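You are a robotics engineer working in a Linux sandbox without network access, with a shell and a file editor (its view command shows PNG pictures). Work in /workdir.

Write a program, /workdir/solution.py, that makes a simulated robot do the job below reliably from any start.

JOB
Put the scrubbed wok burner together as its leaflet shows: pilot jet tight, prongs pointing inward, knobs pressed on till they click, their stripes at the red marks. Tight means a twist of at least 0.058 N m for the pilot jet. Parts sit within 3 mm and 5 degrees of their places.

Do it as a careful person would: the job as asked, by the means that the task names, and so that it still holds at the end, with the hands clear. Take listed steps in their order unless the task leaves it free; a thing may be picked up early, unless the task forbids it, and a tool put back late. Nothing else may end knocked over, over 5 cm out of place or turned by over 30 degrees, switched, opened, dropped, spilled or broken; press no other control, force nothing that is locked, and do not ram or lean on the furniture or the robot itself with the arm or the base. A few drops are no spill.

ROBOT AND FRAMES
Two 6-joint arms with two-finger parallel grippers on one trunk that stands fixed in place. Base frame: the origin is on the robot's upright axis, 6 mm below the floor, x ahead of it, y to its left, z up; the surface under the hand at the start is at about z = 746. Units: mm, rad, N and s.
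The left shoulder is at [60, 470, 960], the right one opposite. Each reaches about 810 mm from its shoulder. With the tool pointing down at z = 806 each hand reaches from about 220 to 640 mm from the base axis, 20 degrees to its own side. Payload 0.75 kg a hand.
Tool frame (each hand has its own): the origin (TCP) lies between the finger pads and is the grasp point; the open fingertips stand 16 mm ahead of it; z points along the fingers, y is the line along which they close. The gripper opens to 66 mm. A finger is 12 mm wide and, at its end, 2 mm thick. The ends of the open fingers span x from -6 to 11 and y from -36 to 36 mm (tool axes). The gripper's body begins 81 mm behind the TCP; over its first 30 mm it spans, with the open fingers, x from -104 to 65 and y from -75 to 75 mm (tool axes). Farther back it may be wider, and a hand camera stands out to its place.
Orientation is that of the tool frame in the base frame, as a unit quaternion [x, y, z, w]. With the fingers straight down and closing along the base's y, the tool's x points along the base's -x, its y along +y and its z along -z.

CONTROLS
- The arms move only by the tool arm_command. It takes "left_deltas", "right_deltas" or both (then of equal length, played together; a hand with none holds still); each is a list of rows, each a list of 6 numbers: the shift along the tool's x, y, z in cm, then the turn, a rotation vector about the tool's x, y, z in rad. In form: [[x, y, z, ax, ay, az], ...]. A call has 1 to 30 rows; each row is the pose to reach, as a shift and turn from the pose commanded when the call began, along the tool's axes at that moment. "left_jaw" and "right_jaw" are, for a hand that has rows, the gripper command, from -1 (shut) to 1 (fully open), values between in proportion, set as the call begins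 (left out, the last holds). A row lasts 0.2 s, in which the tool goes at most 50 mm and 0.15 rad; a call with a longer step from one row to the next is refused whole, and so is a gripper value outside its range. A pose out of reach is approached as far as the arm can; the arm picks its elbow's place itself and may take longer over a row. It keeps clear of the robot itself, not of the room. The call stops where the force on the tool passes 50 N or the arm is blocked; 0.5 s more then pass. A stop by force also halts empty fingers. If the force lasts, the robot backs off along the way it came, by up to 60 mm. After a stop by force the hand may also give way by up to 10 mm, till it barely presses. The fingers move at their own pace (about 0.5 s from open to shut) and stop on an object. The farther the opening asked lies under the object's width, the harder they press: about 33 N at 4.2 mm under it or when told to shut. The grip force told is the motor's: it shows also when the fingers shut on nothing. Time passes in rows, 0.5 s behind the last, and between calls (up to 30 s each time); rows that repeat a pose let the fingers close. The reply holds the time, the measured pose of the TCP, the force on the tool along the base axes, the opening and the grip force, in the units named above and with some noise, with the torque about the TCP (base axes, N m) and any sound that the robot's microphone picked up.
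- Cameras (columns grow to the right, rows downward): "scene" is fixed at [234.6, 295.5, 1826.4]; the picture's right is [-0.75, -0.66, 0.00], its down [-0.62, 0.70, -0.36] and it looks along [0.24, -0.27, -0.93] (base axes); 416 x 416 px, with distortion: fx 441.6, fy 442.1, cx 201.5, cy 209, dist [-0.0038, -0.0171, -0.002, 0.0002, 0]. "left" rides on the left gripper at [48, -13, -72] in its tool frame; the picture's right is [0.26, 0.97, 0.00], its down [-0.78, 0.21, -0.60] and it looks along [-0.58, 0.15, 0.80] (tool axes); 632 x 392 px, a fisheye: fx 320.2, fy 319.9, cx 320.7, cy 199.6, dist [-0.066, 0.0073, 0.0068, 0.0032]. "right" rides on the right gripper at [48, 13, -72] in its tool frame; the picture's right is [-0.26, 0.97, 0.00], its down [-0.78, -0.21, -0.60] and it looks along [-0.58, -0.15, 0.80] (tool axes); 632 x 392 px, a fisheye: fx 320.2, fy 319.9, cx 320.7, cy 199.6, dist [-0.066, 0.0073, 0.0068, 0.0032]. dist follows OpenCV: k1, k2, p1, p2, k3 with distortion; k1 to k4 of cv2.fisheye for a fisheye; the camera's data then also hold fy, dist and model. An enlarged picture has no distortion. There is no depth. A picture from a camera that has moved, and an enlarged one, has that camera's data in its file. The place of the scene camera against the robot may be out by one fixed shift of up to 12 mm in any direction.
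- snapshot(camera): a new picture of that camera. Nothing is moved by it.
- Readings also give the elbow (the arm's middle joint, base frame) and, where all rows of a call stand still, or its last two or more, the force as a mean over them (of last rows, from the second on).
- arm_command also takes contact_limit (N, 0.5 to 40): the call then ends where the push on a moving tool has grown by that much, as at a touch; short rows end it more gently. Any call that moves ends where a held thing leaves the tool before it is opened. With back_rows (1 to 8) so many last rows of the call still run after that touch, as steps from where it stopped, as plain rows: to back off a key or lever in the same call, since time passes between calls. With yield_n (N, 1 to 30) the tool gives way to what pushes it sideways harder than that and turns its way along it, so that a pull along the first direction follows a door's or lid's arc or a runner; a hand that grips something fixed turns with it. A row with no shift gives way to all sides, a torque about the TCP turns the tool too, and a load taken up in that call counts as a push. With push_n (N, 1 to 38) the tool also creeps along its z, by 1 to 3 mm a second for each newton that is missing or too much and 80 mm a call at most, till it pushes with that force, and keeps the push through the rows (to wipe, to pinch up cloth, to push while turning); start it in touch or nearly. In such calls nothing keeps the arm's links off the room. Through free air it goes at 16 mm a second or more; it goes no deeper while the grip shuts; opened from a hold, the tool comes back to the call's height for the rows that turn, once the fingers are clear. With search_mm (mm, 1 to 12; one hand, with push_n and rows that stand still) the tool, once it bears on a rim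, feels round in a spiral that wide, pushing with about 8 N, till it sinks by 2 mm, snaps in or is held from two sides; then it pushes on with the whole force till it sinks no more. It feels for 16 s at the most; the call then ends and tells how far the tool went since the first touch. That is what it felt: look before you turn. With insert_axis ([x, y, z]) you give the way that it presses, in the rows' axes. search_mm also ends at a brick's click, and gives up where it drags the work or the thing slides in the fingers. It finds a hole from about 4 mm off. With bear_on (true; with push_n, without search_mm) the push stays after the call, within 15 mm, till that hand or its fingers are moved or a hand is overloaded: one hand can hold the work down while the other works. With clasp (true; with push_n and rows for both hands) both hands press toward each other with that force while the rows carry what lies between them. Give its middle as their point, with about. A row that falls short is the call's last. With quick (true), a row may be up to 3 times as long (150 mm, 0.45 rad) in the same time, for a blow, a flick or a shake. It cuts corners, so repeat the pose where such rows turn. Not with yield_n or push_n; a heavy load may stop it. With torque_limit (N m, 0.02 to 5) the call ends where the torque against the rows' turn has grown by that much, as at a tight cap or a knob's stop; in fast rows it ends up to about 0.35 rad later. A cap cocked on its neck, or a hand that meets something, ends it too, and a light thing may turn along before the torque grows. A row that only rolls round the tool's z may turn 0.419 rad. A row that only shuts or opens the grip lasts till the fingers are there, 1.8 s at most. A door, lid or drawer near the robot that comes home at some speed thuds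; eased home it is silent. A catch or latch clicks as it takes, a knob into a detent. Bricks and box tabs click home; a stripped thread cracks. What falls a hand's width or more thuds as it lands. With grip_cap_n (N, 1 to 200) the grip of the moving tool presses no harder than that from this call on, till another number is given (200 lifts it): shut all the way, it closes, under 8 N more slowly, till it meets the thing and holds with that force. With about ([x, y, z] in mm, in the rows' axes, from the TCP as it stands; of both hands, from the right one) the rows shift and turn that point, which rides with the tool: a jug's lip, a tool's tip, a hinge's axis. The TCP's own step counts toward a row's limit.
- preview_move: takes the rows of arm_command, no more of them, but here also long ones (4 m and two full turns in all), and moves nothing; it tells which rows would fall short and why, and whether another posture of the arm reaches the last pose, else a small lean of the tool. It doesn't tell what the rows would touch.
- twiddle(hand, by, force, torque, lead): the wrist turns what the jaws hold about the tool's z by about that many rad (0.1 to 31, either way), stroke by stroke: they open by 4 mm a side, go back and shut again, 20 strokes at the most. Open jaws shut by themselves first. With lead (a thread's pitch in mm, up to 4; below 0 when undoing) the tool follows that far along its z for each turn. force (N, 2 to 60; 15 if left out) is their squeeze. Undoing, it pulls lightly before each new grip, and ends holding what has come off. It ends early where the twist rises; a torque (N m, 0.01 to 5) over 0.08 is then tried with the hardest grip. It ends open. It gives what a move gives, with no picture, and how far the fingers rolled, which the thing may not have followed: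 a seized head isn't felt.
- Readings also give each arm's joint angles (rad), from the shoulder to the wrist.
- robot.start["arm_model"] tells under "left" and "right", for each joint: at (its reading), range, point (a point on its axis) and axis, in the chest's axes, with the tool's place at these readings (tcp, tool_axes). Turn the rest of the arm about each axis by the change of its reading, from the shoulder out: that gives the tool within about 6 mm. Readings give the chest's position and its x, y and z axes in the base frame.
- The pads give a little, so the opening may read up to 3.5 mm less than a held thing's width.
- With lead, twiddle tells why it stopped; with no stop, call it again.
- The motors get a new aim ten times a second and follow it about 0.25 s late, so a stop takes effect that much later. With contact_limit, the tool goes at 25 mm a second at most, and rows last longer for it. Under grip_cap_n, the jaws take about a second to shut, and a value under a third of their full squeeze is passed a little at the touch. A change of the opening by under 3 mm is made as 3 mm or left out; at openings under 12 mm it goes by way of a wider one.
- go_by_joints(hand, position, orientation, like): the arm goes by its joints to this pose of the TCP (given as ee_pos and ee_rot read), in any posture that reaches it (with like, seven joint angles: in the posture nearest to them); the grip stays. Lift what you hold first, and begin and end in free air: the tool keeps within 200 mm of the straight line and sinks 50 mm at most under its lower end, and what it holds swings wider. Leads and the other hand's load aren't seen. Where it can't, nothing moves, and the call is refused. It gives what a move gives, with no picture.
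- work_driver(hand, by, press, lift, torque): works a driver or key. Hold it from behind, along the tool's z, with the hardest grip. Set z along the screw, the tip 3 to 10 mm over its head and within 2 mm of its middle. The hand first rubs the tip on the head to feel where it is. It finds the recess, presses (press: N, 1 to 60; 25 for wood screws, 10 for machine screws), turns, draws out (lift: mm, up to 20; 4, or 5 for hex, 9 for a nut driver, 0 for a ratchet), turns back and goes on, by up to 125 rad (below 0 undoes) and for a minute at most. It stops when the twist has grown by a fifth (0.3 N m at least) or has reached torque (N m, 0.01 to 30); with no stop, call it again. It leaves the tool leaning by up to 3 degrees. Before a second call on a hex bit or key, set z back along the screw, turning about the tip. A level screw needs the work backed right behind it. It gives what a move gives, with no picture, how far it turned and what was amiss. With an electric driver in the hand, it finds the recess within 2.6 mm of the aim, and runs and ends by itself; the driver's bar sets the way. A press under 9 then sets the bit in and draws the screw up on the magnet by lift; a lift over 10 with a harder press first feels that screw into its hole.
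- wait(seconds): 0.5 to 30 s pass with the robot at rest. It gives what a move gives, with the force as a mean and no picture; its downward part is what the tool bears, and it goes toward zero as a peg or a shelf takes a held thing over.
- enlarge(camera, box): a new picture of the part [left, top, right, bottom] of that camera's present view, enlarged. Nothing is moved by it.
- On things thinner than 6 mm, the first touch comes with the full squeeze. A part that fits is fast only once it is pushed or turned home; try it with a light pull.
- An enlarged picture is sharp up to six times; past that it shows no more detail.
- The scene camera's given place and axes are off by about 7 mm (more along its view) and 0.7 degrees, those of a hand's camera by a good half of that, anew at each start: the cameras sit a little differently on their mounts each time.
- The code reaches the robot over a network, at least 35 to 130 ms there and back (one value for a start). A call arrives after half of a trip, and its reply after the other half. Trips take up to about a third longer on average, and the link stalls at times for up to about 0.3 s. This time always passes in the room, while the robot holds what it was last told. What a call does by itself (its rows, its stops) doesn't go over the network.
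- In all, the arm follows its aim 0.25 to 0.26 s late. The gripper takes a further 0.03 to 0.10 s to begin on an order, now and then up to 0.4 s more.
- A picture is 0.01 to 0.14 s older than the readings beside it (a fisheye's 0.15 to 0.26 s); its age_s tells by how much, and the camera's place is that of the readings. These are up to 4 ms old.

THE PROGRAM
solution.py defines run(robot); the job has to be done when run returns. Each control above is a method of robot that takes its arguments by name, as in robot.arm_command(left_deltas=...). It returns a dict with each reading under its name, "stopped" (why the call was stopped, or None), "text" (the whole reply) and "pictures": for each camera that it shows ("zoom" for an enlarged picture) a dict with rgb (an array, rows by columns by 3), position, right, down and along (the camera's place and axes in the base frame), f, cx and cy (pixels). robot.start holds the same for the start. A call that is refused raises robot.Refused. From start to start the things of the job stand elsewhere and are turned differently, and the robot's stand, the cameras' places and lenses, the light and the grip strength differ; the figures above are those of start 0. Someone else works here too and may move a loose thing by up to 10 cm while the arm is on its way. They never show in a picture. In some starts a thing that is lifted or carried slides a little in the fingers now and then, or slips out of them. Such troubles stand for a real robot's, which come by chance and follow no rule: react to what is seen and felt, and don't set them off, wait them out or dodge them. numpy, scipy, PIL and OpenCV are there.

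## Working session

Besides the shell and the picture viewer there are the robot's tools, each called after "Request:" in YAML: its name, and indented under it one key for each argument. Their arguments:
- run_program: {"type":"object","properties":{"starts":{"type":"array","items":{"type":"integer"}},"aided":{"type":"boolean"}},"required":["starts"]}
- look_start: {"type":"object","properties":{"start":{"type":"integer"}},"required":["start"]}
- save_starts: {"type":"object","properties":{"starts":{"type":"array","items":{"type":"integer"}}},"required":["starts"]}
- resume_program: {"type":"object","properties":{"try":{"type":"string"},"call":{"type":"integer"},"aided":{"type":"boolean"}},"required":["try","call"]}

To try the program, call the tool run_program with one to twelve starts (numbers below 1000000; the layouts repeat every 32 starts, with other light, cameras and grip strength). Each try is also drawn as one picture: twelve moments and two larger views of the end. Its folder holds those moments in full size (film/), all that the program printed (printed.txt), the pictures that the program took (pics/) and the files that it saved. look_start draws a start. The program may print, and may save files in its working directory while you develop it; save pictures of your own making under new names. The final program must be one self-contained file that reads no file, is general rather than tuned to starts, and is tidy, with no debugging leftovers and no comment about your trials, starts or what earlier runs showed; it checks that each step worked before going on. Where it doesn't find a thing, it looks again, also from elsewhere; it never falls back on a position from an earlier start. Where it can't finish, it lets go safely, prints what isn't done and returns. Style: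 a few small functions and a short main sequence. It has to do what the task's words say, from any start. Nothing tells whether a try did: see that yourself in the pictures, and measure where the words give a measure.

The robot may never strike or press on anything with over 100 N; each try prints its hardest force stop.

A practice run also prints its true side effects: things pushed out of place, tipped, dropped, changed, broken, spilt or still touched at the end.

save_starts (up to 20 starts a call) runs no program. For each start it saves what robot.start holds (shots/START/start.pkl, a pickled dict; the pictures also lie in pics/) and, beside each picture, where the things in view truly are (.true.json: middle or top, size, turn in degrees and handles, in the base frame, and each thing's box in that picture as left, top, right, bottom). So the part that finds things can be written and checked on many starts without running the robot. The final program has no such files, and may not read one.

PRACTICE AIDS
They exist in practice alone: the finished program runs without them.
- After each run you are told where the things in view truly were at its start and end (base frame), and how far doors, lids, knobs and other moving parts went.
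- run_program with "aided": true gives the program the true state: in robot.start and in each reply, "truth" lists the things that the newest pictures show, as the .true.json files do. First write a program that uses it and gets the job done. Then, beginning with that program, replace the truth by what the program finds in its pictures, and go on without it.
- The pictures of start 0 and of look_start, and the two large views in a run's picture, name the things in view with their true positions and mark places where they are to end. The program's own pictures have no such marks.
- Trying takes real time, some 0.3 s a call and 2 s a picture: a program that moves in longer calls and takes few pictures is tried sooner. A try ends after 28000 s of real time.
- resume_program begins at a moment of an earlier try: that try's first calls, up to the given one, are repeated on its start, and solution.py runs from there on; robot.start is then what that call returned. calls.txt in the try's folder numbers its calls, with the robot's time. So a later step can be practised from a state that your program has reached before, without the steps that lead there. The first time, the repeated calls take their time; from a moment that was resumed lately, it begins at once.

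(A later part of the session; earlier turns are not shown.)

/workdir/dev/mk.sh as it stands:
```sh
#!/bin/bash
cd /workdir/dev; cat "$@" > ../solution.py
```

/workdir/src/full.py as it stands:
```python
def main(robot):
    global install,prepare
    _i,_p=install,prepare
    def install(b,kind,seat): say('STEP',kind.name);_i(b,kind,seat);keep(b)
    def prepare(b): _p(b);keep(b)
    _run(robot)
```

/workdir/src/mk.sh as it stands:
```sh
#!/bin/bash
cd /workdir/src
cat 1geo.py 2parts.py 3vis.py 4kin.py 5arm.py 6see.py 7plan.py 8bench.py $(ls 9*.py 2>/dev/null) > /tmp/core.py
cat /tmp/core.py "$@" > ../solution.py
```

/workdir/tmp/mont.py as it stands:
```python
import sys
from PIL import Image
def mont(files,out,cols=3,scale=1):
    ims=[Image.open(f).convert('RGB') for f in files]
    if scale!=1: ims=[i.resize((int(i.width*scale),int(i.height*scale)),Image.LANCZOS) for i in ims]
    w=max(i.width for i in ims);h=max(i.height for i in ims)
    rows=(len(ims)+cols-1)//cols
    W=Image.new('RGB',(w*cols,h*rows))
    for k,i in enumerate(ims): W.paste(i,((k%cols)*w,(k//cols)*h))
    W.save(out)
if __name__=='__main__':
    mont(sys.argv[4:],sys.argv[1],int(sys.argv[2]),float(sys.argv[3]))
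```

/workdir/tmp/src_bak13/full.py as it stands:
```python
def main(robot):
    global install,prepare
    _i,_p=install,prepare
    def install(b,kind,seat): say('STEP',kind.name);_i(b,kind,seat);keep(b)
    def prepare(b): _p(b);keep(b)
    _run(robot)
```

View /workdir/runs/055_start232/film.png

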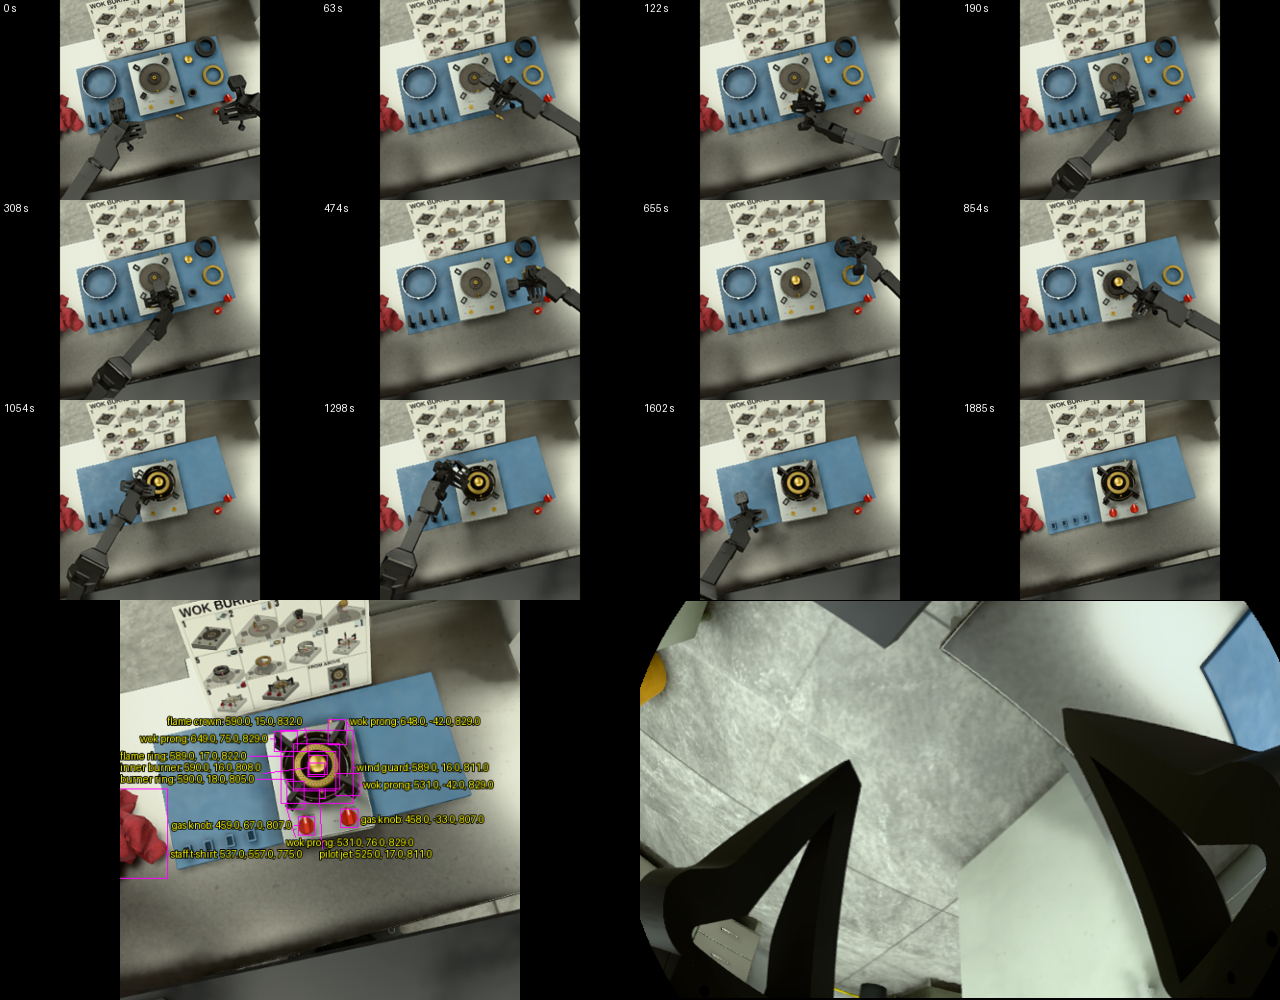

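Request:
run_program:
  starts: [244,245,246,247,248,249,250,251,252,253,254,255]

```text
start 244: the program ran to its end; ended at 1256 s after 864 calls; force stops 0; side effects: none; picture: runs/056_start244/film.png
truly, at the start (base frame, mm): inner burner middle [504.0, -147.0, 764.0], turned -113.0 degrees; flame crown middle [600.0, -195.0, 756.0], turned -121.0 degrees; burner ring middle [693.0, -311.0, 761.0], turned -157.0 degrees; flame ring middle [527.0, -356.0, 752.0], turned -154.0 degrees; wind guard middle [585.0, 296.0, 767.0], turned 177.0 degrees; wok prong middle [409.0, 339.0, 785.0], turned -87.0 degrees; wok prong middle [411.0, 287.0, 785.0], turned -87.0 degrees; wok prong middle [414.0, 235.0, 785.0], turned -87.0 degrees; wok prong middle [416.0, 183.0, 785.0], turned -87.0 degrees; pilot jet middle [447.0, -129.0, 752.0], turned -63.0 degrees; gas knob middle [342.0, -191.0, 747.0], turned -26.0 degrees; gas knob middle [370.0, -301.0, 754.0], turned 26.0 degrees; wok burner body middle [534.0, 9.0, 776.0], turned -87.0 degrees; burner board middle [541.0, 9.0, 745.0], turned -87.0 degrees
truly, at the end (base frame, mm): inner burner middle [552.0, 11.0, 809.0], turned 160.0 degrees; flame crown middle [552.0, 12.0, 833.0], turned 179.0 degrees; burner ring middle [552.0, 10.0, 806.0], turned -103.0 degrees; flame ring middle [551.0, 9.0, 823.0], turned 25.0 degrees; wind guard middle [552.0, 9.0, 812.0], turned 129.0 degrees; wok prong middle [495.0, -52.0, 830.0], turned -43.0 degrees; wok prong middle [490.0, 66.0, 830.0], turned -133.0 degrees; wok prong middle [614.0, -46.0, 830.0], turned 47.0 degrees; wok prong middle [608.0, 71.0, 830.0], turned 137.0 degrees; pilot jet middle [487.0, 7.0, 812.0], turned 174.0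 degrees; gas knob middle [418.0, 54.0, 808.0], turned -88.0 degrees; gas knob middle [423.0, -46.0, 808.0], turned -85.0 degrees; staff t-shirt middle [466.0, 539.0, 776.0], its own corners (two of the hem, then the upper outer ends) [[373.0, 526.0, 737.0], [476.0, 559.0, 734.0], [392.0, 406.0, 744.0], [394.0, 596.0, 733.0]], the middle of its top edge [579.0, 511.0, 737.0], 12% lying open

start 245: the program ran to its end; ended at 1303 s after 942 calls; force stops 0; side effects: none; picture: runs/056_start245/film.png
truly, at the start (base frame, mm): inner burner middle [504.0, -183.0, 773.0], turned -90.0 degrees; flame crown middle [653.0, -188.0, 765.0], turned -17.0 degrees; burner ring middle [658.0, -379.0, 770.0], turned 0.0 degrees; flame ring middle [534.0, -285.0, 761.0], turned 1.0 degrees; wind guard middle [595.0, 235.0, 776.0], turned 0.0 degrees; wok prong middle [432.0, 317.0, 794.0], turned -90.0 degrees; wok prong middle [432.0, 265.0, 794.0], turned -90.0 degrees; wok prong middle [432.0, 213.0, 794.0], turned -90.0 degrees; wok prong middle [432.0, 161.0, 794.0], turned -90.0 degrees; pilot jet middle [400.0, -186.0, 761.0], turned -52.0 degrees; gas knob middle [340.0, -250.0, 756.0], turned -65.0 degrees; gas knob middle [344.0, -330.0, 756.0], turned -82.0 degrees; wok burner body middle [542.0, -18.0, 785.0], turned -90.0 degrees; burner board middle [549.0, -18.0, 754.0], turned -90.0 degrees
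truly, at the end (base frame, mm): inner burner middle [555.0, -22.0, 818.0], turned 151.0 degrees; flame crown middle [555.0, -22.0, 842.0], turned -13.0 degrees; burner ring middle [554.0, -22.0, 815.0], turned 75.0 degrees; flame ring middle [554.0, -22.0, 832.0], turned -70.0 degrees; wind guard middle [556.0, -24.0, 821.0], turned -90.0 degrees; wok prong middle [496.0, -82.0, 839.0], turned -46.0 degrees; wok prong middle [496.0, 36.0, 839.0], turned -134.0 degrees; wok prong middle [614.0, -81.0, 839.0], turned 45.0 degrees; wok prong middle [613.0, 36.0, 839.0], turned 135.0 degrees; pilot jet middle [490.0, -23.0, 821.0], turned 171.0 degrees; gas knob middle [423.0, -73.0, 817.0], turned -92.0 degrees; gas knob middle [423.0, 27.0, 817.0], turned -91.0 degrees; staff t-shirt middle [499.0, 515.0, 785.0], its own corners (two of the hem, then the upper outer ends) [[405.0, 506.0, 746.0], [510.0, 534.0, 743.0], [419.0, 385.0, 753.0], [430.0, 575.0, 742.0]], the middle of its top edge [610.0, 482.0, 746.0], 12% lying open

start 246: the program ran to its end; ended at 1476 s after 959 calls; force stops 0; side effects: none; picture: runs/056_start246/film.png
truly, at the start (base frame, mm): inner burner middle [510.0, -140.0, 766.0], turned -39.0 degrees; flame crown middle [582.0, -142.0, 757.0], turned 39.0 degrees; burner ring middle [691.0, -325.0, 761.0], turned -74.0 degrees; flame ring middle [531.0, -254.0, 754.0], turned -84.0 degrees; wind guard middle [582.0, 294.0, 769.0], turned -84.0 degrees; wok prong middle [385.0, 359.0, 787.0], turned -84.0 degrees; wok prong middle [390.0, 308.0, 787.0], turned -84.0 degrees; wok prong middle [395.0, 256.0, 787.0], turned -84.0 degrees; wok prong middle [401.0, 204.0, 787.0], turned -84.0 degrees; pilot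 jet middle [412.0, -170.0, 753.0], turned -153.0 degrees; gas knob middle [330.0, -195.0, 749.0], turned -31.0 degrees; gas knob middle [415.0, -361.0, 755.0], turned -57.0 degrees; wok burner body middle [528.0, 37.0, 777.0], turned -84.0 degrees; burner board middle [536.0, 38.0, 747.0], turned -84.0 degrees
truly, at the end (base frame, mm): inner burner middle [544.0, 40.0, 811.0], turned -49.0 degrees; flame crown middle [543.0, 39.0, 834.0], turned 81.0 degrees; burner ring middle [544.0, 42.0, 807.0], turned -88.0 degrees; flame ring middle [543.0, 42.0, 825.0], turned -149.0 degrees; wind guard middle [544.0, 40.0, 814.0], turned -109.0 degrees; wok prong middle [480.0, 95.0, 832.0], turned -129.0 degrees; wok prong middle [492.0, -24.0, 832.0], turned -41.0 degrees; wok prong middle [609.0, -12.0, 832.0], turned 50.0 degrees; wok prong middle [599.0, 105.0, 832.0], turned 140.0 degrees; pilot jet middle [481.0, 35.0, 814.0], turned 159.0 degrees; gas knob middle [409.0, 79.0, 810.0], turned -85.0 degrees; gas knob middle [418.0, -21.0, 810.0], turned -85.0 degrees; staff t-shirt middle [431.0, 563.0, 778.0], its own corners (two of the hem, then the upper outer ends) [[338.0, 544.0, 738.0], [439.0, 583.0, 736.0], [364.0, 426.0, 746.0], [355.0, 615.0, 735.0]], the middle of its top edge [544.0, 542.0, 739.0], 12% lying open; folded staff t-shirt middle [238.0, 802.0, 763.0], turned -83.0 degrees; folded staff t-shirt middle [233.0, 796.0, 744.0], turned -86.0 degrees

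start 247: the program ran to its end; ended at 1178 s after 858 calls; force stops 0; side effects: none; picture: runs/056_start247/film.png
truly, at the start (base frame, mm): inner burner middle [501.0, -157.0, 776.0], turned -1.0 degrees; flame crown middle [669.0, -165.0, 768.0], turned -21.0 degrees; burner ring middle [696.0, -339.0, 770.0], turned 17.0 degrees; flame ring middle [508.0, -327.0, 764.0], turned -167.0 degrees; wind guard middle [628.0, 280.0, 779.0], turned -91.0 degrees; wok prong middle [440.0, 369.0, 797.0], turned -91.0 degrees; wok prong middle [439.0, 317.0, 797.0], turned -91.0 degrees; wok prong middle [438.0, 265.0, 797.0], turned -91.0 degrees; wok prong middle [437.0, 213.0, 797.0], turned -91.0 degrees; pilot jet middle [361.0, -14.0, 752.0], turned 93.0 degrees; gas knob middle [331.0, -175.0, 759.0], turned -151.0 degrees; gas knob middle [410.0, -281.0, 771.0], turned -91.0 degrees; wok burner body middle [543.0, 32.0, 788.0], turned -91.0 degrees; burner board middle [551.0, 31.0, 757.0], turned -91.0 degrees
truly, at the end (base frame, mm): inner burner middle [560.0, 32.0, 821.0], turned -62.0 degrees; flame crown middle [560.0, 33.0, 845.0], turned -17.0 degrees; burner ring middle [560.0, 32.0, 818.0], turned 65.0 degrees; flame ring middle [561.0, 32.0, 835.0], turned 122.0 degrees; wind guard middle [561.0, 30.0, 824.0], turned -135.0 degrees; wok prong middle [503.0, 91.0, 842.0], turned -136.0 degrees; wok prong middle [500.0, -27.0, 842.0], turned -47.0 degrees; wok prong middle [618.0, -29.0, 842.0], turned 44.0 degrees; wok prong middle [621.0, 89.0, 842.0], turned 133.0 degrees; pilot jet middle [496.0, 33.0, 824.0], turned -153.0 degrees; gas knob middle [430.0, 84.0, 820.0], turned -92.0 degrees; gas knob middle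 [428.0, -16.0, 820.0], turned -91.0 degrees; staff t-shirt middle [510.0, 565.0, 788.0], its own corners (two of the hem, then the upper outer ends) [[415.0, 558.0, 749.0], [521.0, 584.0, 746.0], [427.0, 437.0, 756.0], [442.0, 626.0, 745.0]], the middle of its top edge [620.0, 530.0, 749.0], 12% lying open

start 248: the program ran to its end; ended at 1321 s after 992 calls; force stops 0; side effects: none; picture: runs/056_start248/film.png
truly, at the start (base frame, mm): inner burner middle [495.0, -64.0, 763.0], turned -87.0 degrees; flame crown middle [624.0, -57.0, 755.0], turned 56.0 degrees; burner ring middle [689.0, -193.0, 760.0], turned -176.0 degrees; flame ring middle [519.0, -236.0, 751.0], turned 97.0 degrees; wind guard middle [567.0, 360.0, 766.0], turned 168.0 degrees; wok prong middle [394.0, 431.0, 784.0], turned -87.0 degrees; wok prong middle [397.0, 379.0, 784.0], turned -87.0 degrees; wok prong middle [400.0, 327.0, 784.0], turned -87.0 degrees; wok prong middle [403.0, 275.0, 784.0], turned -87.0 degrees; pilot jet middle [342.0, -96.0, 739.0], turned 24.0 degrees; gas knob middle [336.0, -164.0, 746.0], turned -155.0 degrees; gas knob middle [355.0, -285.0, 746.0], turned -145.0 degrees; wok burner body middle [523.0, 103.0, 775.0], turned -87.0 degrees; burner board middle [531.0, 103.0, 744.0], turned -87.0 degrees
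truly, at the end (base frame, mm): inner burner middle [541.0, 103.0, 808.0], turned 143.0 degrees; flame crown middle [542.0, 103.0, 832.0], turned -160.0 degrees; burner ring middle [541.0, 105.0, 805.0], turned -59.0 degrees; flame ring middle [540.0, 106.0, 822.0], turned -164.0 degrees; wind guard middle [542.0, 104.0, 811.0], turned 166.0 degrees; wok prong middle [478.0, 159.0, 829.0], turned -132.0 degrees; wok prong middle [485.0, 41.0, 829.0], turned -42.0 degrees; wok prong middle [604.0, 48.0, 829.0], turned 48.0 degrees; wok prong middle [596.0, 167.0, 829.0], turned 138.0 degrees; pilot jet middle [477.0, 100.0, 811.0], turned -158.0 degrees; gas knob middle [407.0, 146.0, 807.0], turned -87.0 degrees; gas knob middle [413.0, 46.0, 807.0], turned -87.0 degrees; staff t-shirt middle [448.0, 632.0, 775.0], its own corners (two of the hem, then the upper outer ends) [[354.0, 618.0, 736.0], [458.0, 652.0, 733.0], [375.0, 498.0, 743.0], [375.0, 688.0, 732.0]], the middle of its top edge [561.0, 606.0, 736.0], 12% lying open

start 249: the program ran to its end; ended at 1835 s after 1430 calls; force stops 0; side effects: none; picture: runs/056_start249/film.png
truly, at the start (base frame, mm): inner burner middle [496.0, -176.0, 781.0], turned -122.0 degrees; flame crown middle [642.0, -199.0, 773.0], turned 170.0 degrees; burner ring middle [692.0, -336.0, 778.0], turned -8.0 degrees; flame ring middle [537.0, -324.0, 769.0], turned -117.0 degrees; wind guard middle [646.0, 252.0, 784.0], turned -94.0 degrees; wok prong middle [463.0, 350.0, 802.0], turned -94.0 degrees; wok prong middle [459.0, 299.0, 802.0], turned -94.0 degrees; wok prong middle [455.0, 247.0, 802.0], turned -94.0 degrees; wok prong middle [451.0, 195.0, 802.0], turned -94.0 degrees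; pilot jet middle [343.0, -107.0, 757.0], turned -102.0 degrees; gas knob middle [323.0, -261.0, 764.0], turned 44.0 degrees; gas knob middle [397.0, -296.0, 776.0], turned -94.0 degrees; wok burner body middle [548.0, 8.0, 793.0], turned -94.0 degrees; burner board middle [555.0, 8.0, 762.0], turned -94.0 degrees
truly, at the end (base frame, mm): inner burner middle [561.0, 11.0, 826.0], turned 168.0 degrees; flame crown middle [561.0, 12.0, 850.0], turned -179.0 degrees; burner ring middle [561.0, 10.0, 823.0], turned 55.0 degrees; flame ring middle [561.0, 11.0, 840.0], turned 168.0 degrees; wind guard middle [546.0, 298.0, 784.0], turned -44.0 degrees; wok prong middle [462.0, 355.0, 803.0], turned -94.0 degrees; wok prong middle [393.0, 305.0, 791.0], turned -94.0 degrees; wok prong middle [455.0, 251.0, 803.0], turned -94.0 degrees; wok prong middle [450.0, 195.0, 802.0], turned -94.0 degrees; pilot jet middle [497.0, 16.0, 830.0], turned 173.0 degrees; gas knob middle [323.0, -261.0, 764.0], turned 44.0 degrees; gas knob middle [397.0, -297.0, 776.0], turned -94.0 degrees; staff t-shirt middle [544.0, 542.0, 793.0], its own corners (two of the hem, then the upper outer ends) [[449.0, 541.0, 754.0], [556.0, 561.0, 751.0], [454.0, 420.0, 761.0], [479.0, 607.0, 751.0]], the middle of its top edge [652.0, 502.0, 754.0], 12% lying open
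Stopped because the wind guard cannot be put in. Not in place: wok prong, wok prong, wok prong, wok prong, wind guard, gas knob, gas knob

start 250: the program ran to its end; ended at 1446 s after 1028 calls; force stops 0; side effects: none; picture: runs/056_start250/film.png
truly, at the start (base frame, mm): inner burner middle [518.0, -103.0, 776.0], turned -88.0 degrees; flame crown middle [693.0, -111.0, 768.0], turned 0.0 degrees; burner ring middle [688.0, -213.0, 773.0], turned -5.0 degrees; flame ring middle [542.0, -194.0, 764.0], turned -180.0 degrees; wind guard middle [619.0, 316.0, 779.0], turned -88.0 degrees; wok prong middle [426.0, 394.0, 797.0], turned -88.0 degrees; wok prong middle [428.0, 342.0, 797.0], turned -88.0 degrees; wok prong middle [430.0, 290.0, 797.0], turned -88.0 degrees; wok prong middle [432.0, 238.0, 797.0], turned -88.0 degrees; pilot jet middle [406.0, -85.0, 764.0], turned -74.0 degrees; gas knob middle [353.0, -205.0, 759.0], turned 27.0 degrees; gas knob middle [511.0, -290.0, 771.0], turned -118.0 degrees; wok burner body middle [549.0, 63.0, 788.0], turned -88.0 degrees; burner board middle [557.0, 64.0, 757.0], turned -88.0 degrees
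truly, at the end (base frame, mm): inner burner middle [553.0, 75.0, 821.0], turned 34.0 degrees; flame crown middle [553.0, 74.0, 845.0], turned 19.0 degrees; burner ring middle [553.0, 77.0, 818.0], turned 134.0 degrees; flame ring middle [552.0, 77.0, 835.0], turned 153.0 degrees; wind guard middle [552.0, 75.0, 824.0], turned -142.0 degrees; wok prong middle [498.0, 13.0, 842.0], turned -42.0 degrees; wok prong middle [491.0, 131.0, 842.0], turned -133.0 degrees; wok prong middle [616.0, 20.0, 842.0], turned 46.0 degrees; wok prong middle [608.0, 138.0, 842.0], turned 137.0 degrees; pilot jet middle [489.0, 72.0, 824.0], turned -142.0 degrees; gas knob middle [425.0, 18.0, 820.0], turned -87.0 degrees; gas knob middle [419.0, 118.0, 820.0], turned -87.0 degrees; staff t-shirt middle [484.0, 594.0, 788.0], its own corners (two of the hem, then the upper outer ends) [[391.0, 581.0, 749.0], [494.0, 613.0, 746.0], [409.0, 461.0, 756.0], [413.0, 651.0, 745.0]], the middle of its top edge [597.0, 566.0, 749.0], 12% lying open

start 251: the program ran to its end; ended at 1807 s after 1296 calls; force stops 0; side effects: none; picture: runs/056_start251/film.png
truly, at the start (base frame, mm): inner burner middle [583.0, -271.0, 764.0], turned -93.0 degrees; flame crown middle [724.0, -293.0, 756.0], turned 63.0 degrees; burner ring middle [772.0, -422.0, 761.0], turned 86.0 degrees; flame ring middle [597.0, -364.0, 752.0], turned -4.0 degrees; wind guard middle [682.0, 146.0, 767.0], turned 74.0 degrees; wok prong middle [538.0, 233.0, 785.0], turned -93.0 degrees; wok prong middle [535.0, 181.0, 785.0], turned -93.0 degrees; wok prong middle [532.0, 129.0, 785.0], turned -93.0 degrees; wok prong middle [530.0, 77.0, 785.0], turned -93.0 degrees; pilot jet middle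 [443.0, -301.0, 740.0], turned -67.0 degrees; gas knob middle [489.0, -377.0, 759.0], turned 69.0 degrees; gas knob middle [416.0, -392.0, 747.0], turned -101.0 degrees; wok burner body middle [630.0, -108.0, 776.0], turned -93.0 degrees; burner board middle [637.0, -108.0, 745.0], turned -93.0 degrees
truly, at the end (base frame, mm): inner burner middle [611.0, -108.0, 809.0], turned -141.0 degrees; flame crown middle [611.0, -108.0, 833.0], turned 34.0 degrees; burner ring middle [611.0, -111.0, 806.0], turned 114.0 degrees; flame ring middle [611.0, -110.0, 823.0], turned -79.0 degrees; wind guard middle [611.0, -109.0, 812.0], turned -6.0 degrees; wok prong middle [556.0, -47.0, 830.0], turned -138.0 degrees; wok prong middle [549.0, -164.0, 830.0], turned -48.0 degrees; wok prong middle [667.0, -172.0, 830.0], turned 42.0 degrees; wok prong middle [674.0, -54.0, 830.0], turned 132.0 degrees; pilot jet middle [547.0, -106.0, 812.0], turned -174.0 degrees; gas knob middle [483.0, -52.0, 808.0], turned -94.0 degrees; gas knob middle [477.0, -152.0, 808.0], turned -94.0 degrees

start 252: the program ran to its end; ended at 1556 s after 1073 calls; force stops 0; side effects: none; picture: runs/056_start252/film.png
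truly, at the start (base frame, mm): inner burner middle [521.0, -108.0, 766.0], turned -6.0 degrees; flame crown middle [689.0, -119.0, 757.0], turned 120.0 degrees; burner ring middle [736.0, -255.0, 762.0], turned -153.0 degrees; flame ring middle [570.0, -293.0, 754.0], turned 145.0 degrees; wind guard middle [649.0, 306.0, 769.0], turned -87.0 degrees; wok prong middle [456.0, 381.0, 787.0], turned -87.0 degrees; wok prong middle [458.0, 329.0, 787.0], turned -87.0 degrees; wok prong middle [461.0, 278.0, 787.0], turned -87.0 degrees; wok prong middle [463.0, 226.0, 787.0], turned -87.0 degrees; pilot jet middle [392.0, -16.0, 741.0], turned 170.0 degrees; gas knob middle [446.0, -151.0, 761.0], turned 143.0 degrees; gas knob middle [400.0, -267.0, 749.0], turned -44.0 degrees; wok burner body middle [582.0, 52.0, 777.0], turned -87.0 degrees; burner board middle [589.0, 52.0, 747.0], turned -87.0 degrees
truly, at the end (base frame, mm): inner burner middle [564.0, 52.0, 811.0], turned -83.0 degrees; flame crown middle [564.0, 52.0, 834.0], turned 159.0 degrees; burner ring middle [564.0, 54.0, 807.0], turned 177.0 degrees; flame ring middle [564.0, 54.0, 825.0], turned -83.0 degrees; wind guard middle [565.0, 53.0, 814.0], turned -114.0 degrees; wok prong middle [502.0, 109.0, 832.0], turned -131.0 degrees; wok prong middle [628.0, -3.0, 832.0], turned 48.0 degrees; wok prong middle [509.0, -9.0, 832.0], turned -41.0 degrees; wok prong middle [620.0, 115.0, 832.0], turned 138.0 degrees; pilot jet middle [501.0, 49.0, 814.0], turned 34.0 degrees; gas knob middle [437.0, -4.0, 810.0], turned -85.0 degrees; gas knob middle [431.0, 95.0, 810.0], turned -86.0 degrees; staff t-shirt middle [513.0, 582.0, 777.0], its own corners (two of the hem, then the upper outer ends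) [[419.0, 569.0, 738.0], [522.0, 601.0, 735.0], [439.0, 449.0, 745.0], [440.0, 638.0, 735.0]], the middle of its top edge [625.0, 555.0, 739.0], 12% lying open

start 253: the program ran to its end; ended at 1440 s after 1053 calls; force stops 0; side effects: none; picture: runs/056_start253/film.png
truly, at the start (base frame, mm): inner burner middle [533.0, -39.0, 763.0], turned -84.0 degrees; flame crown middle [608.0, -66.0, 755.0], turned -143.0 degrees; burner ring middle [746.0, -208.0, 758.0], turned 174.0 degrees; flame ring middle [588.0, -197.0, 751.0], turned -155.0 degrees; wind guard middle [561.0, 424.0, 766.0], turned -173.0 degrees; wok prong middle [407.0, 450.0, 784.0], turned -84.0 degrees; wok prong middle [412.0, 399.0, 784.0], turned -84.0 degrees; wok prong middle [418.0, 347.0, 784.0], turned -84.0 degrees; wok prong middle [424.0, 295.0, 784.0], turned -84.0 degrees; pilot jet middle [342.0, 11.0, 739.0], turned -42.0 degrees; gas knob middle [394.0, -112.0, 746.0], turned 98.0 degrees; gas knob middle [371.0, -174.0, 746.0], turned -17.0 degrees; wok burner body middle [552.0, 129.0, 775.0], turned -84.0 degrees; burner board middle [560.0, 130.0, 744.0], turned -84.0 degrees
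truly, at the end (base frame, mm): inner burner middle [570.0, 130.0, 808.0], turned 82.0 degrees; flame crown middle [570.0, 129.0, 832.0], turned -29.0 degrees; burner ring middle [569.0, 132.0, 805.0], turned 139.0 degrees; flame ring middle [569.0, 132.0, 822.0], turned 111.0 degrees; wind guard middle [571.0, 131.0, 811.0], turned -162.0 degrees; wok prong middle [504.0, 183.0, 829.0], turned -129.0 degrees; wok prong middle [518.0, 66.0, 829.0], turned -39.0 degrees; wok prong middle [635.0, 78.0, 829.0], turned 51.0 degrees; wok prong middle [623.0, 196.0, 829.0], turned 141.0 degrees; pilot jet middle [506.0, 124.0, 811.0], turned -110.0 degrees; gas knob middle [445.0, 67.0, 807.0], turned -84.0 degrees; gas knob middle [434.0, 167.0, 807.0], turned -84.0 degrees; staff t-shirt middle [451.0, 654.0, 775.0], its own corners (two of the hem, then the upper outer ends) [[358.0, 635.0, 736.0], [460.0, 674.0, 733.0], [385.0, 516.0, 743.0], [376.0, 706.0, 732.0]], the middle of its top edge [565.0, 633.0, 736.0], 12% lying open

start 254: the program ran to its end; ended at 1649 s after 1139 calls; force stops 0; side effects: none; picture: runs/056_start254/film.png
truly, at the start (base frame, mm): inner burner middle [557.0, -152.0, 775.0], turned -53.0 degrees; flame crown middle [637.0, -148.0, 766.0], turned 14.0 degrees; burner ring middle [741.0, -281.0, 771.0], turned 111.0 degrees; flame ring middle [603.0, -251.0, 763.0], turned -87.0 degrees; wind guard middle [654.0, 337.0, 778.0], turned -88.0 degrees; wok prong middle [483.0, 368.0, 796.0], turned -87.0 degrees; wok prong middle [486.0, 316.0, 796.0], turned -87.0 degrees; wok prong middle [489.0, 265.0, 796.0], turned -87.0 degrees; wok prong middle [493.0, 213.0, 796.0], turned -87.0 degrees;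 pilot jet middle [436.0, -74.0, 750.0], turned 31.0 degrees; gas knob middle [455.0, -263.0, 764.0], turned -136.0 degrees; gas knob middle [513.0, -348.0, 765.0], turned -13.0 degrees; wok burner body middle [613.0, 41.0, 786.0], turned -87.0 degrees; burner board middle [621.0, 41.0, 756.0], turned -87.0 degrees
truly, at the end (base frame, mm): inner burner middle [606.0, 24.0, 820.0], turned -147.0 degrees; flame crown middle [606.0, 24.0, 843.0], turned -51.0 degrees; burner ring middle [605.0, 25.0, 816.0], turned 11.0 degrees; flame ring middle [604.0, 25.0, 834.0], turned -132.0 degrees; wind guard middle [606.0, 24.0, 823.0], turned -81.0 degrees; wok prong middle [547.0, -34.0, 841.0], turned -44.0 degrees; wok prong middle [664.0, 85.0, 841.0], turned 136.0 degrees; wok prong middle [545.0, 82.0, 841.0], turned -136.0 degrees; wok prong middle [665.0, -33.0, 841.0], turned 46.0 degrees; pilot jet middle [541.0, 24.0, 823.0], turned -161.0 degrees; gas knob middle [475.0, -27.0, 819.0], turned -89.0 degrees; gas knob middle [473.0, 73.0, 819.0], turned -88.0 degrees; staff t-shirt middle [538.0, 570.0, 786.0], its own corners (two of the hem, then the upper outer ends) [[444.0, 555.0, 747.0], [547.0, 589.0, 744.0], [465.0, 436.0, 754.0], [465.0, 625.0, 744.0]], the middle of its top edge [650.0, 544.0, 747.0], 12% lying open

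start 255: the program ran to its end; ended at 1439 s after 1081 calls; force stops 0; side effects: none; picture: runs/056_start255/film.png
truly, at the start (base frame, mm): inner burner middle [518.0, -234.0, 762.0], turned -143.0 degrees; flame crown middle [731.0, -220.0, 753.0], turned -158.0 degrees; burner ring middle [730.0, -415.0, 758.0], turned 94.0 degrees; flame ring middle [590.0, -338.0, 750.0], turned 4.0 degrees; wind guard middle [629.0, 162.0, 765.0], turned 79.0 degrees; wok prong middle [465.0, 253.0, 783.0], turned -87.0 degrees; wok prong middle [467.0, 201.0, 783.0], turned -87.0 degrees; wok prong middle [470.0, 149.0, 783.0], turned -87.0 degrees; wok prong middle [472.0, 98.0, 783.0], turned -87.0 degrees; pilot jet middle [452.0, -237.0, 749.0], turned -14.0 degrees; gas knob middle [390.0, -308.0, 745.0], turned -171.0 degrees; gas knob middle [401.0, -367.0, 745.0], turned 121.0 degrees; wok burner body middle [591.0, -76.0, 773.0], turned -87.0 degrees
truly, at the end (base frame, mm): inner burner middle [579.0, -79.0, 807.0], turned 98.0 degrees; flame crown middle [579.0, -78.0, 830.0], turned -118.0 degrees; burner ring middle [577.0, -79.0, 803.0], turned 99.0 degrees; flame ring middle [577.0, -80.0, 821.0], turned -71.0 degrees; wind guard middle [578.0, -80.0, 810.0], turned -1.0 degrees; wok prong middle [638.0, -137.0, 828.0], turned 45.0 degrees; wok prong middle [637.0, -19.0, 828.0], turned 136.0 degrees; wok prong middle [520.0, -139.0, 828.0], turned -45.0 degrees; wok prong middle [519.0, -21.0, 828.0], turned -134.0 degrees; pilot jet middle [514.0, -80.0, 810.0], turned 168.0 degrees; gas knob middle [447.0, -131.0, 806.0], turned -91.0 degrees; gas knob middle [447.0, -31.0, 806.0], turned -88.0 degrees; staff t-shirt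 middle [521.0, 454.0, 774.0], its own corners (two of the hem, then the upper outer ends) [[427.0, 440.0, 734.0], [531.0, 473.0, 732.0], [447.0, 321.0, 742.0], [449.0, 510.0, 731.0]], the middle of its top edge [633.0, 427.0, 735.0], 12% lying open
```

View /workdir/runs/056_start249/film.png

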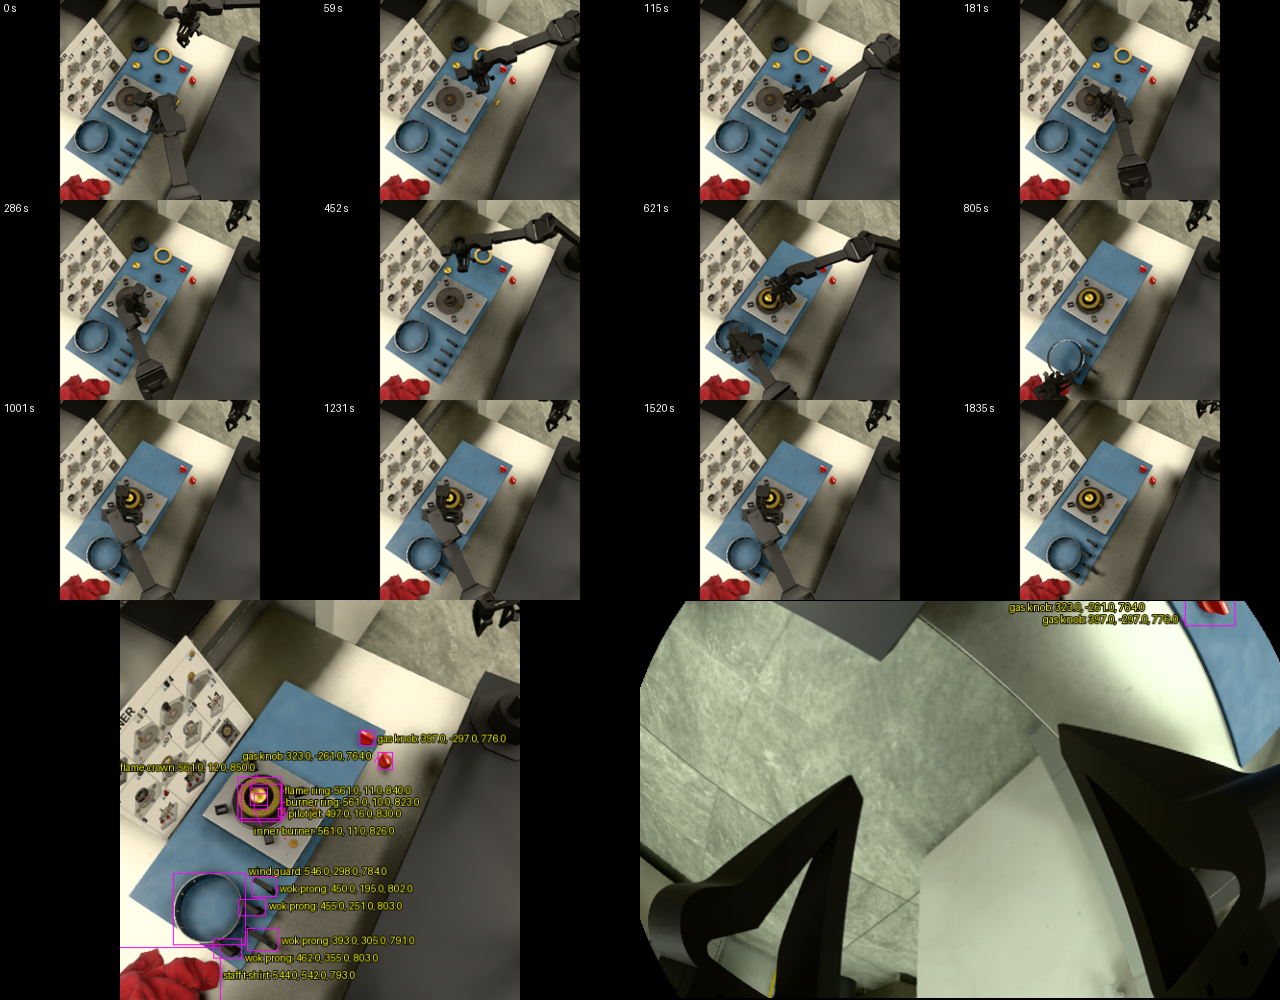

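```bash
cd /workdir; ls runs/056_start249/pics | wc -l; ls runs/056_start249/pics | tail -5; awk '$1>430 && $1<640 {printf "%s", ($4=="arm_command"?".":$4=="enlarge"?"E":$4=="snapshot"?"S":"[J" $1 "]")}' runs/056_start249/calls.txt; echo; grep -c go_by runs/056_start249/calls.txt; grep go_by runs/056_start249/calls.txt | tr '\n' ';'; for d in runs/05[56]_*; do echo -n "${d##*start}:$(($(grep -c go_by $d/calls.txt)-2)) "; done
```

```text
1354
997_right.png
998_zoom.json
998_zoom.png
999_zoom.json
999_zoom.png
S...[J435].............E..S...............S.[J470]............E..E...........................[J514]...........E..E................S..ESE.....[J557].....ESEEEEEE....EEEEEEEEEEE..ESEEEEEE..SEEEEEE....SEEEEEE....SEEEEEE....SEEEEEE..
6
1 1.8 s go_by_joints;3 6.5 s go_by_joints;435 643.9 s go_by_joints;470 693.0 s go_by_joints;514 754.3 s go_by_joints;557 823.5 s go_by_joints;232:2 233:1 234:1 235:0 236:1 237:0 238:1 239:1 240:0 241:2 242:0 243:0 244:0 245:1 246:0 247:0 248:0 249:4 250:3 251:0 252:0 253:0 254:0 255:0 
```

```bash
cd /workdir; src/mk.sh dbg.py full.py; ls runs/056_start249/pics | grep png | sort -n | awk -F_ '$1>=425 && $1<=600' | tr '\n' ' ' | sed 's/.png//g'
```

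```text
426_zoom 429_right 441_right 445_right 447_right 453_right 456_right 459_zoom 463_left 477_left 496_zoom 499_left 516_left 531_zoom 534_zoom 576_zoom 579_zoom 597_left 600_zoom 
```

Request:
run_program:
  starts: [249,250]
  aided: true

```text
start 249: the program ran to its end; ended at 1340 s after 920 calls; force stops 0; side effects: none; picture: runs/057_start249/film.png
truly, at the start (base frame, mm): inner burner middle [496.0, -176.0, 781.0], turned -122.0 degrees; flame crown middle [642.0, -199.0, 773.0], turned 170.0 degrees; burner ring middle [692.0, -336.0, 778.0], turned -8.0 degrees; flame ring middle [537.0, -324.0, 769.0], turned -117.0 degrees; wind guard middle [646.0, 252.0, 784.0], turned -94.0 degrees; wok prong middle [463.0, 350.0, 802.0], turned -94.0 degrees; wok prong middle [459.0, 299.0, 802.0], turned -94.0 degrees; wok prong middle [455.0, 247.0, 802.0], turned -94.0 degrees; wok prong middle [451.0, 195.0, 802.0], turned -94.0 degrees; pilot jet middle [343.0, -107.0, 757.0], turned -102.0 degrees; gas knob middle [323.0, -261.0, 764.0], turned 44.0 degrees; gas knob middle [397.0, -296.0, 776.0], turned -94.0 degrees; wok burner body middle [548.0, 8.0, 793.0], turned -94.0 degrees; burner board middle [555.0, 8.0, 762.0], turned -94.0 degrees
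truly, at the end (base frame, mm): inner burner middle [563.0, 10.0, 826.0], turned 168.0 degrees; flame crown middle [563.0, 11.0, 850.0], turned -108.0 degrees; burner ring middle [562.0, 10.0, 823.0], turned 48.0 degrees; flame ring middle [563.0, 10.0, 840.0], turned 162.0 degrees; wind guard middle [563.0, 8.0, 829.0], turned -171.0 degrees; wok prong middle [499.0, -46.0, 847.0], turned -50.0 degrees; wok prong middle [509.0, 72.0, 847.0], turned -140.0 degrees; wok prong middle [617.0, -54.0, 847.0], turned 41.0 degrees; wok prong middle [627.0, 62.0, 847.0], turned 130.0 degrees; pilot jet middle [499.0, 14.0, 830.0], turned -141.0 degrees; gas knob middle [428.0, -30.0, 826.0], turned -95.0 degrees; gas knob middle [436.0, 70.0, 826.0], turned -96.0 degrees; staff t-shirt middle [544.0, 542.0, 793.0], its own corners (two of the hem, then the upper outer ends) [[449.0, 541.0, 754.0], [556.0, 561.0, 751.0], [454.0, 420.0, 761.0], [479.0, 607.0, 751.0]], the middle of its top edge [652.0, 502.0, 754.0], 12% lying open
real 1950 s

start 250: the program ran to its end; ended at 1439 s after 1035 calls; force stops 0; side effects: none; picture: runs/057_start250/film.png
truly, at the start (base frame, mm): inner burner middle [518.0, -103.0, 776.0], turned -88.0 degrees; flame crown middle [693.0, -111.0, 768.0], turned 0.0 degrees; burner ring middle [688.0, -213.0, 773.0], turned -5.0 degrees; flame ring middle [542.0, -194.0, 764.0], turned -180.0 degrees; wind guard middle [619.0, 316.0, 779.0], turned -88.0 degrees; wok prong middle [426.0, 394.0, 797.0], turned -88.0 degrees; wok prong middle [428.0, 342.0, 797.0], turned -88.0 degrees; wok prong middle [430.0, 290.0, 797.0], turned -88.0 degrees; wok prong middle [432.0, 238.0, 797.0], turned -88.0 degrees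; pilot jet middle [406.0, -85.0, 764.0], turned -74.0 degrees; gas knob middle [353.0, -205.0, 759.0], turned 27.0 degrees; gas knob middle [511.0, -290.0, 771.0], turned -118.0 degrees; wok burner body middle [549.0, 63.0, 788.0], turned -88.0 degrees; burner board middle [557.0, 64.0, 757.0], turned -88.0 degrees
truly, at the end (base frame, mm): inner burner middle [554.0, 74.0, 821.0], turned 134.0 degrees; flame crown middle [554.0, 73.0, 845.0], turned 15.0 degrees; burner ring middle [554.0, 76.0, 818.0], turned 125.0 degrees; flame ring middle [553.0, 76.0, 835.0], turned 131.0 degrees; wind guard middle [555.0, 74.0, 824.0], turned -140.0 degrees; wok prong middle [498.0, 13.0, 842.0], turned -42.0 degrees; wok prong middle [491.0, 130.0, 842.0], turned -132.0 degrees; wok prong middle [616.0, 19.0, 842.0], turned 48.0 degrees; wok prong middle [610.0, 137.0, 842.0], turned 138.0 degrees; pilot jet middle [490.0, 71.0, 824.0], turned -141.0 degrees; gas knob middle [425.0, 18.0, 820.0], turned -87.0 degrees; gas knob middle [420.0, 118.0, 820.0], turned -87.0 degrees; staff t-shirt middle [484.0, 594.0, 788.0], its own corners (two of the hem, then the upper outer ends) [[391.0, 581.0, 749.0], [494.0, 613.0, 746.0], [409.0, 461.0, 756.0], [413.0, 651.0, 745.0]], the middle of its top edge [597.0, 566.0, 749.0], 12% lying open
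real 1967 s
```

```bash
cd /workdir; python3 dev/br.py 057; grep -h '!!' runs/057*/log.txt | grep -v snap | cut -c1-90; cd runs/056_start249/pics; python3 /workdir/tmp/mont.py /workdir/tmp/m.png 4 0.5 429_right.png 441_right.png 459_zoom.png 463_left.png 477_left.png 496_zoom.png 499_left.png 516_left.png 531_zoom.png 534_zoom.png 576_zoom.png 579_zoom.png; ls | grep png | sort -n | awk -F_ '$1>=597 && $1<=680' | tr '\n' ' ' | sed 's/.png//g'; cat 499_left.json | head -c 700
```

```text
249: |J@56 R65u !longer_there@65? R50u+ T16 |I@236 R40u+ |C@282 R40u+ |R@321 R25u+ |F@367 R35u+ |G@403 L25u !!stopped_in_row_8_left_hand_the !was_stopped@425? L25u+ |P@489 L45u=+ |P@543 L10d>+ R45d=+ |P@656 L35d=+ |P@711 L10d+ |K@769 R10u> L10u+* |K@850 R15u+* |C@894 |F@899 |P@900 |P@905 |P@910 |P@913 end@916
250: |J@56 drag R50u-+ T15 |I@234 R10u>? L20u+ |C@343 R25u> R45d+ |R@436? L15u+ |F@487 R10u> !longer_there@496? R10u> L15u+ |G@588 L10u+ |P@644 L25d=-+ |P@717 L40d+ |P@775 L20d=+ |P@835 L0d+ |K@892 R10u> L10u+* |K@969 R20u+* |C@1011 |F@1014 |P@1015 |P@1020 |P@1023 |P@1028 end@1031
[424] !! stopped in row 8 (left hand): the arm was blocked; the commanded pose is now the 
597_left 600_zoom 601_left 602_zoom 614_zoom 615_left 616_zoom 617_zoom 618_zoom 619_zoom 620_zoom 621_zoom 627_zoom 628_zoom 629_zoom 630_zoom 631_zoom 632_zoom 633_zoom 634_zoom 635_zoom 636_zoom 637_zoom 640_zoom 641_left 642_zoom 643_zoom 644_zoom 645_zoom 646_zoom 647_zoom 650_right 651_zoom 652_zoom 653_zoom 654_zoom 655_zoom 656_zoom 661_right 662_zoom 663_zoom 664_zoom 665_zoom 666_zoom 667_zoom 673_left 674_zoom 675_zoom 676_zoom 677_zoom 678_zoom 679_zoom {"position": [560.2, 292.1, 916.7], "right": [0.9815, -0.135, 0.1357], "down": [-0.1632, -0.9608, 0.2241], "along": [0.1001, -0.2421, -0.9651], "f": 320.2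, "cx": 320.7, "cy": 199.6, "fy": 319.9, "dist": [-0.066, 0.0073, 0.0068, 0.0032], "model": "fisheye", "age_s": 0.185}
```

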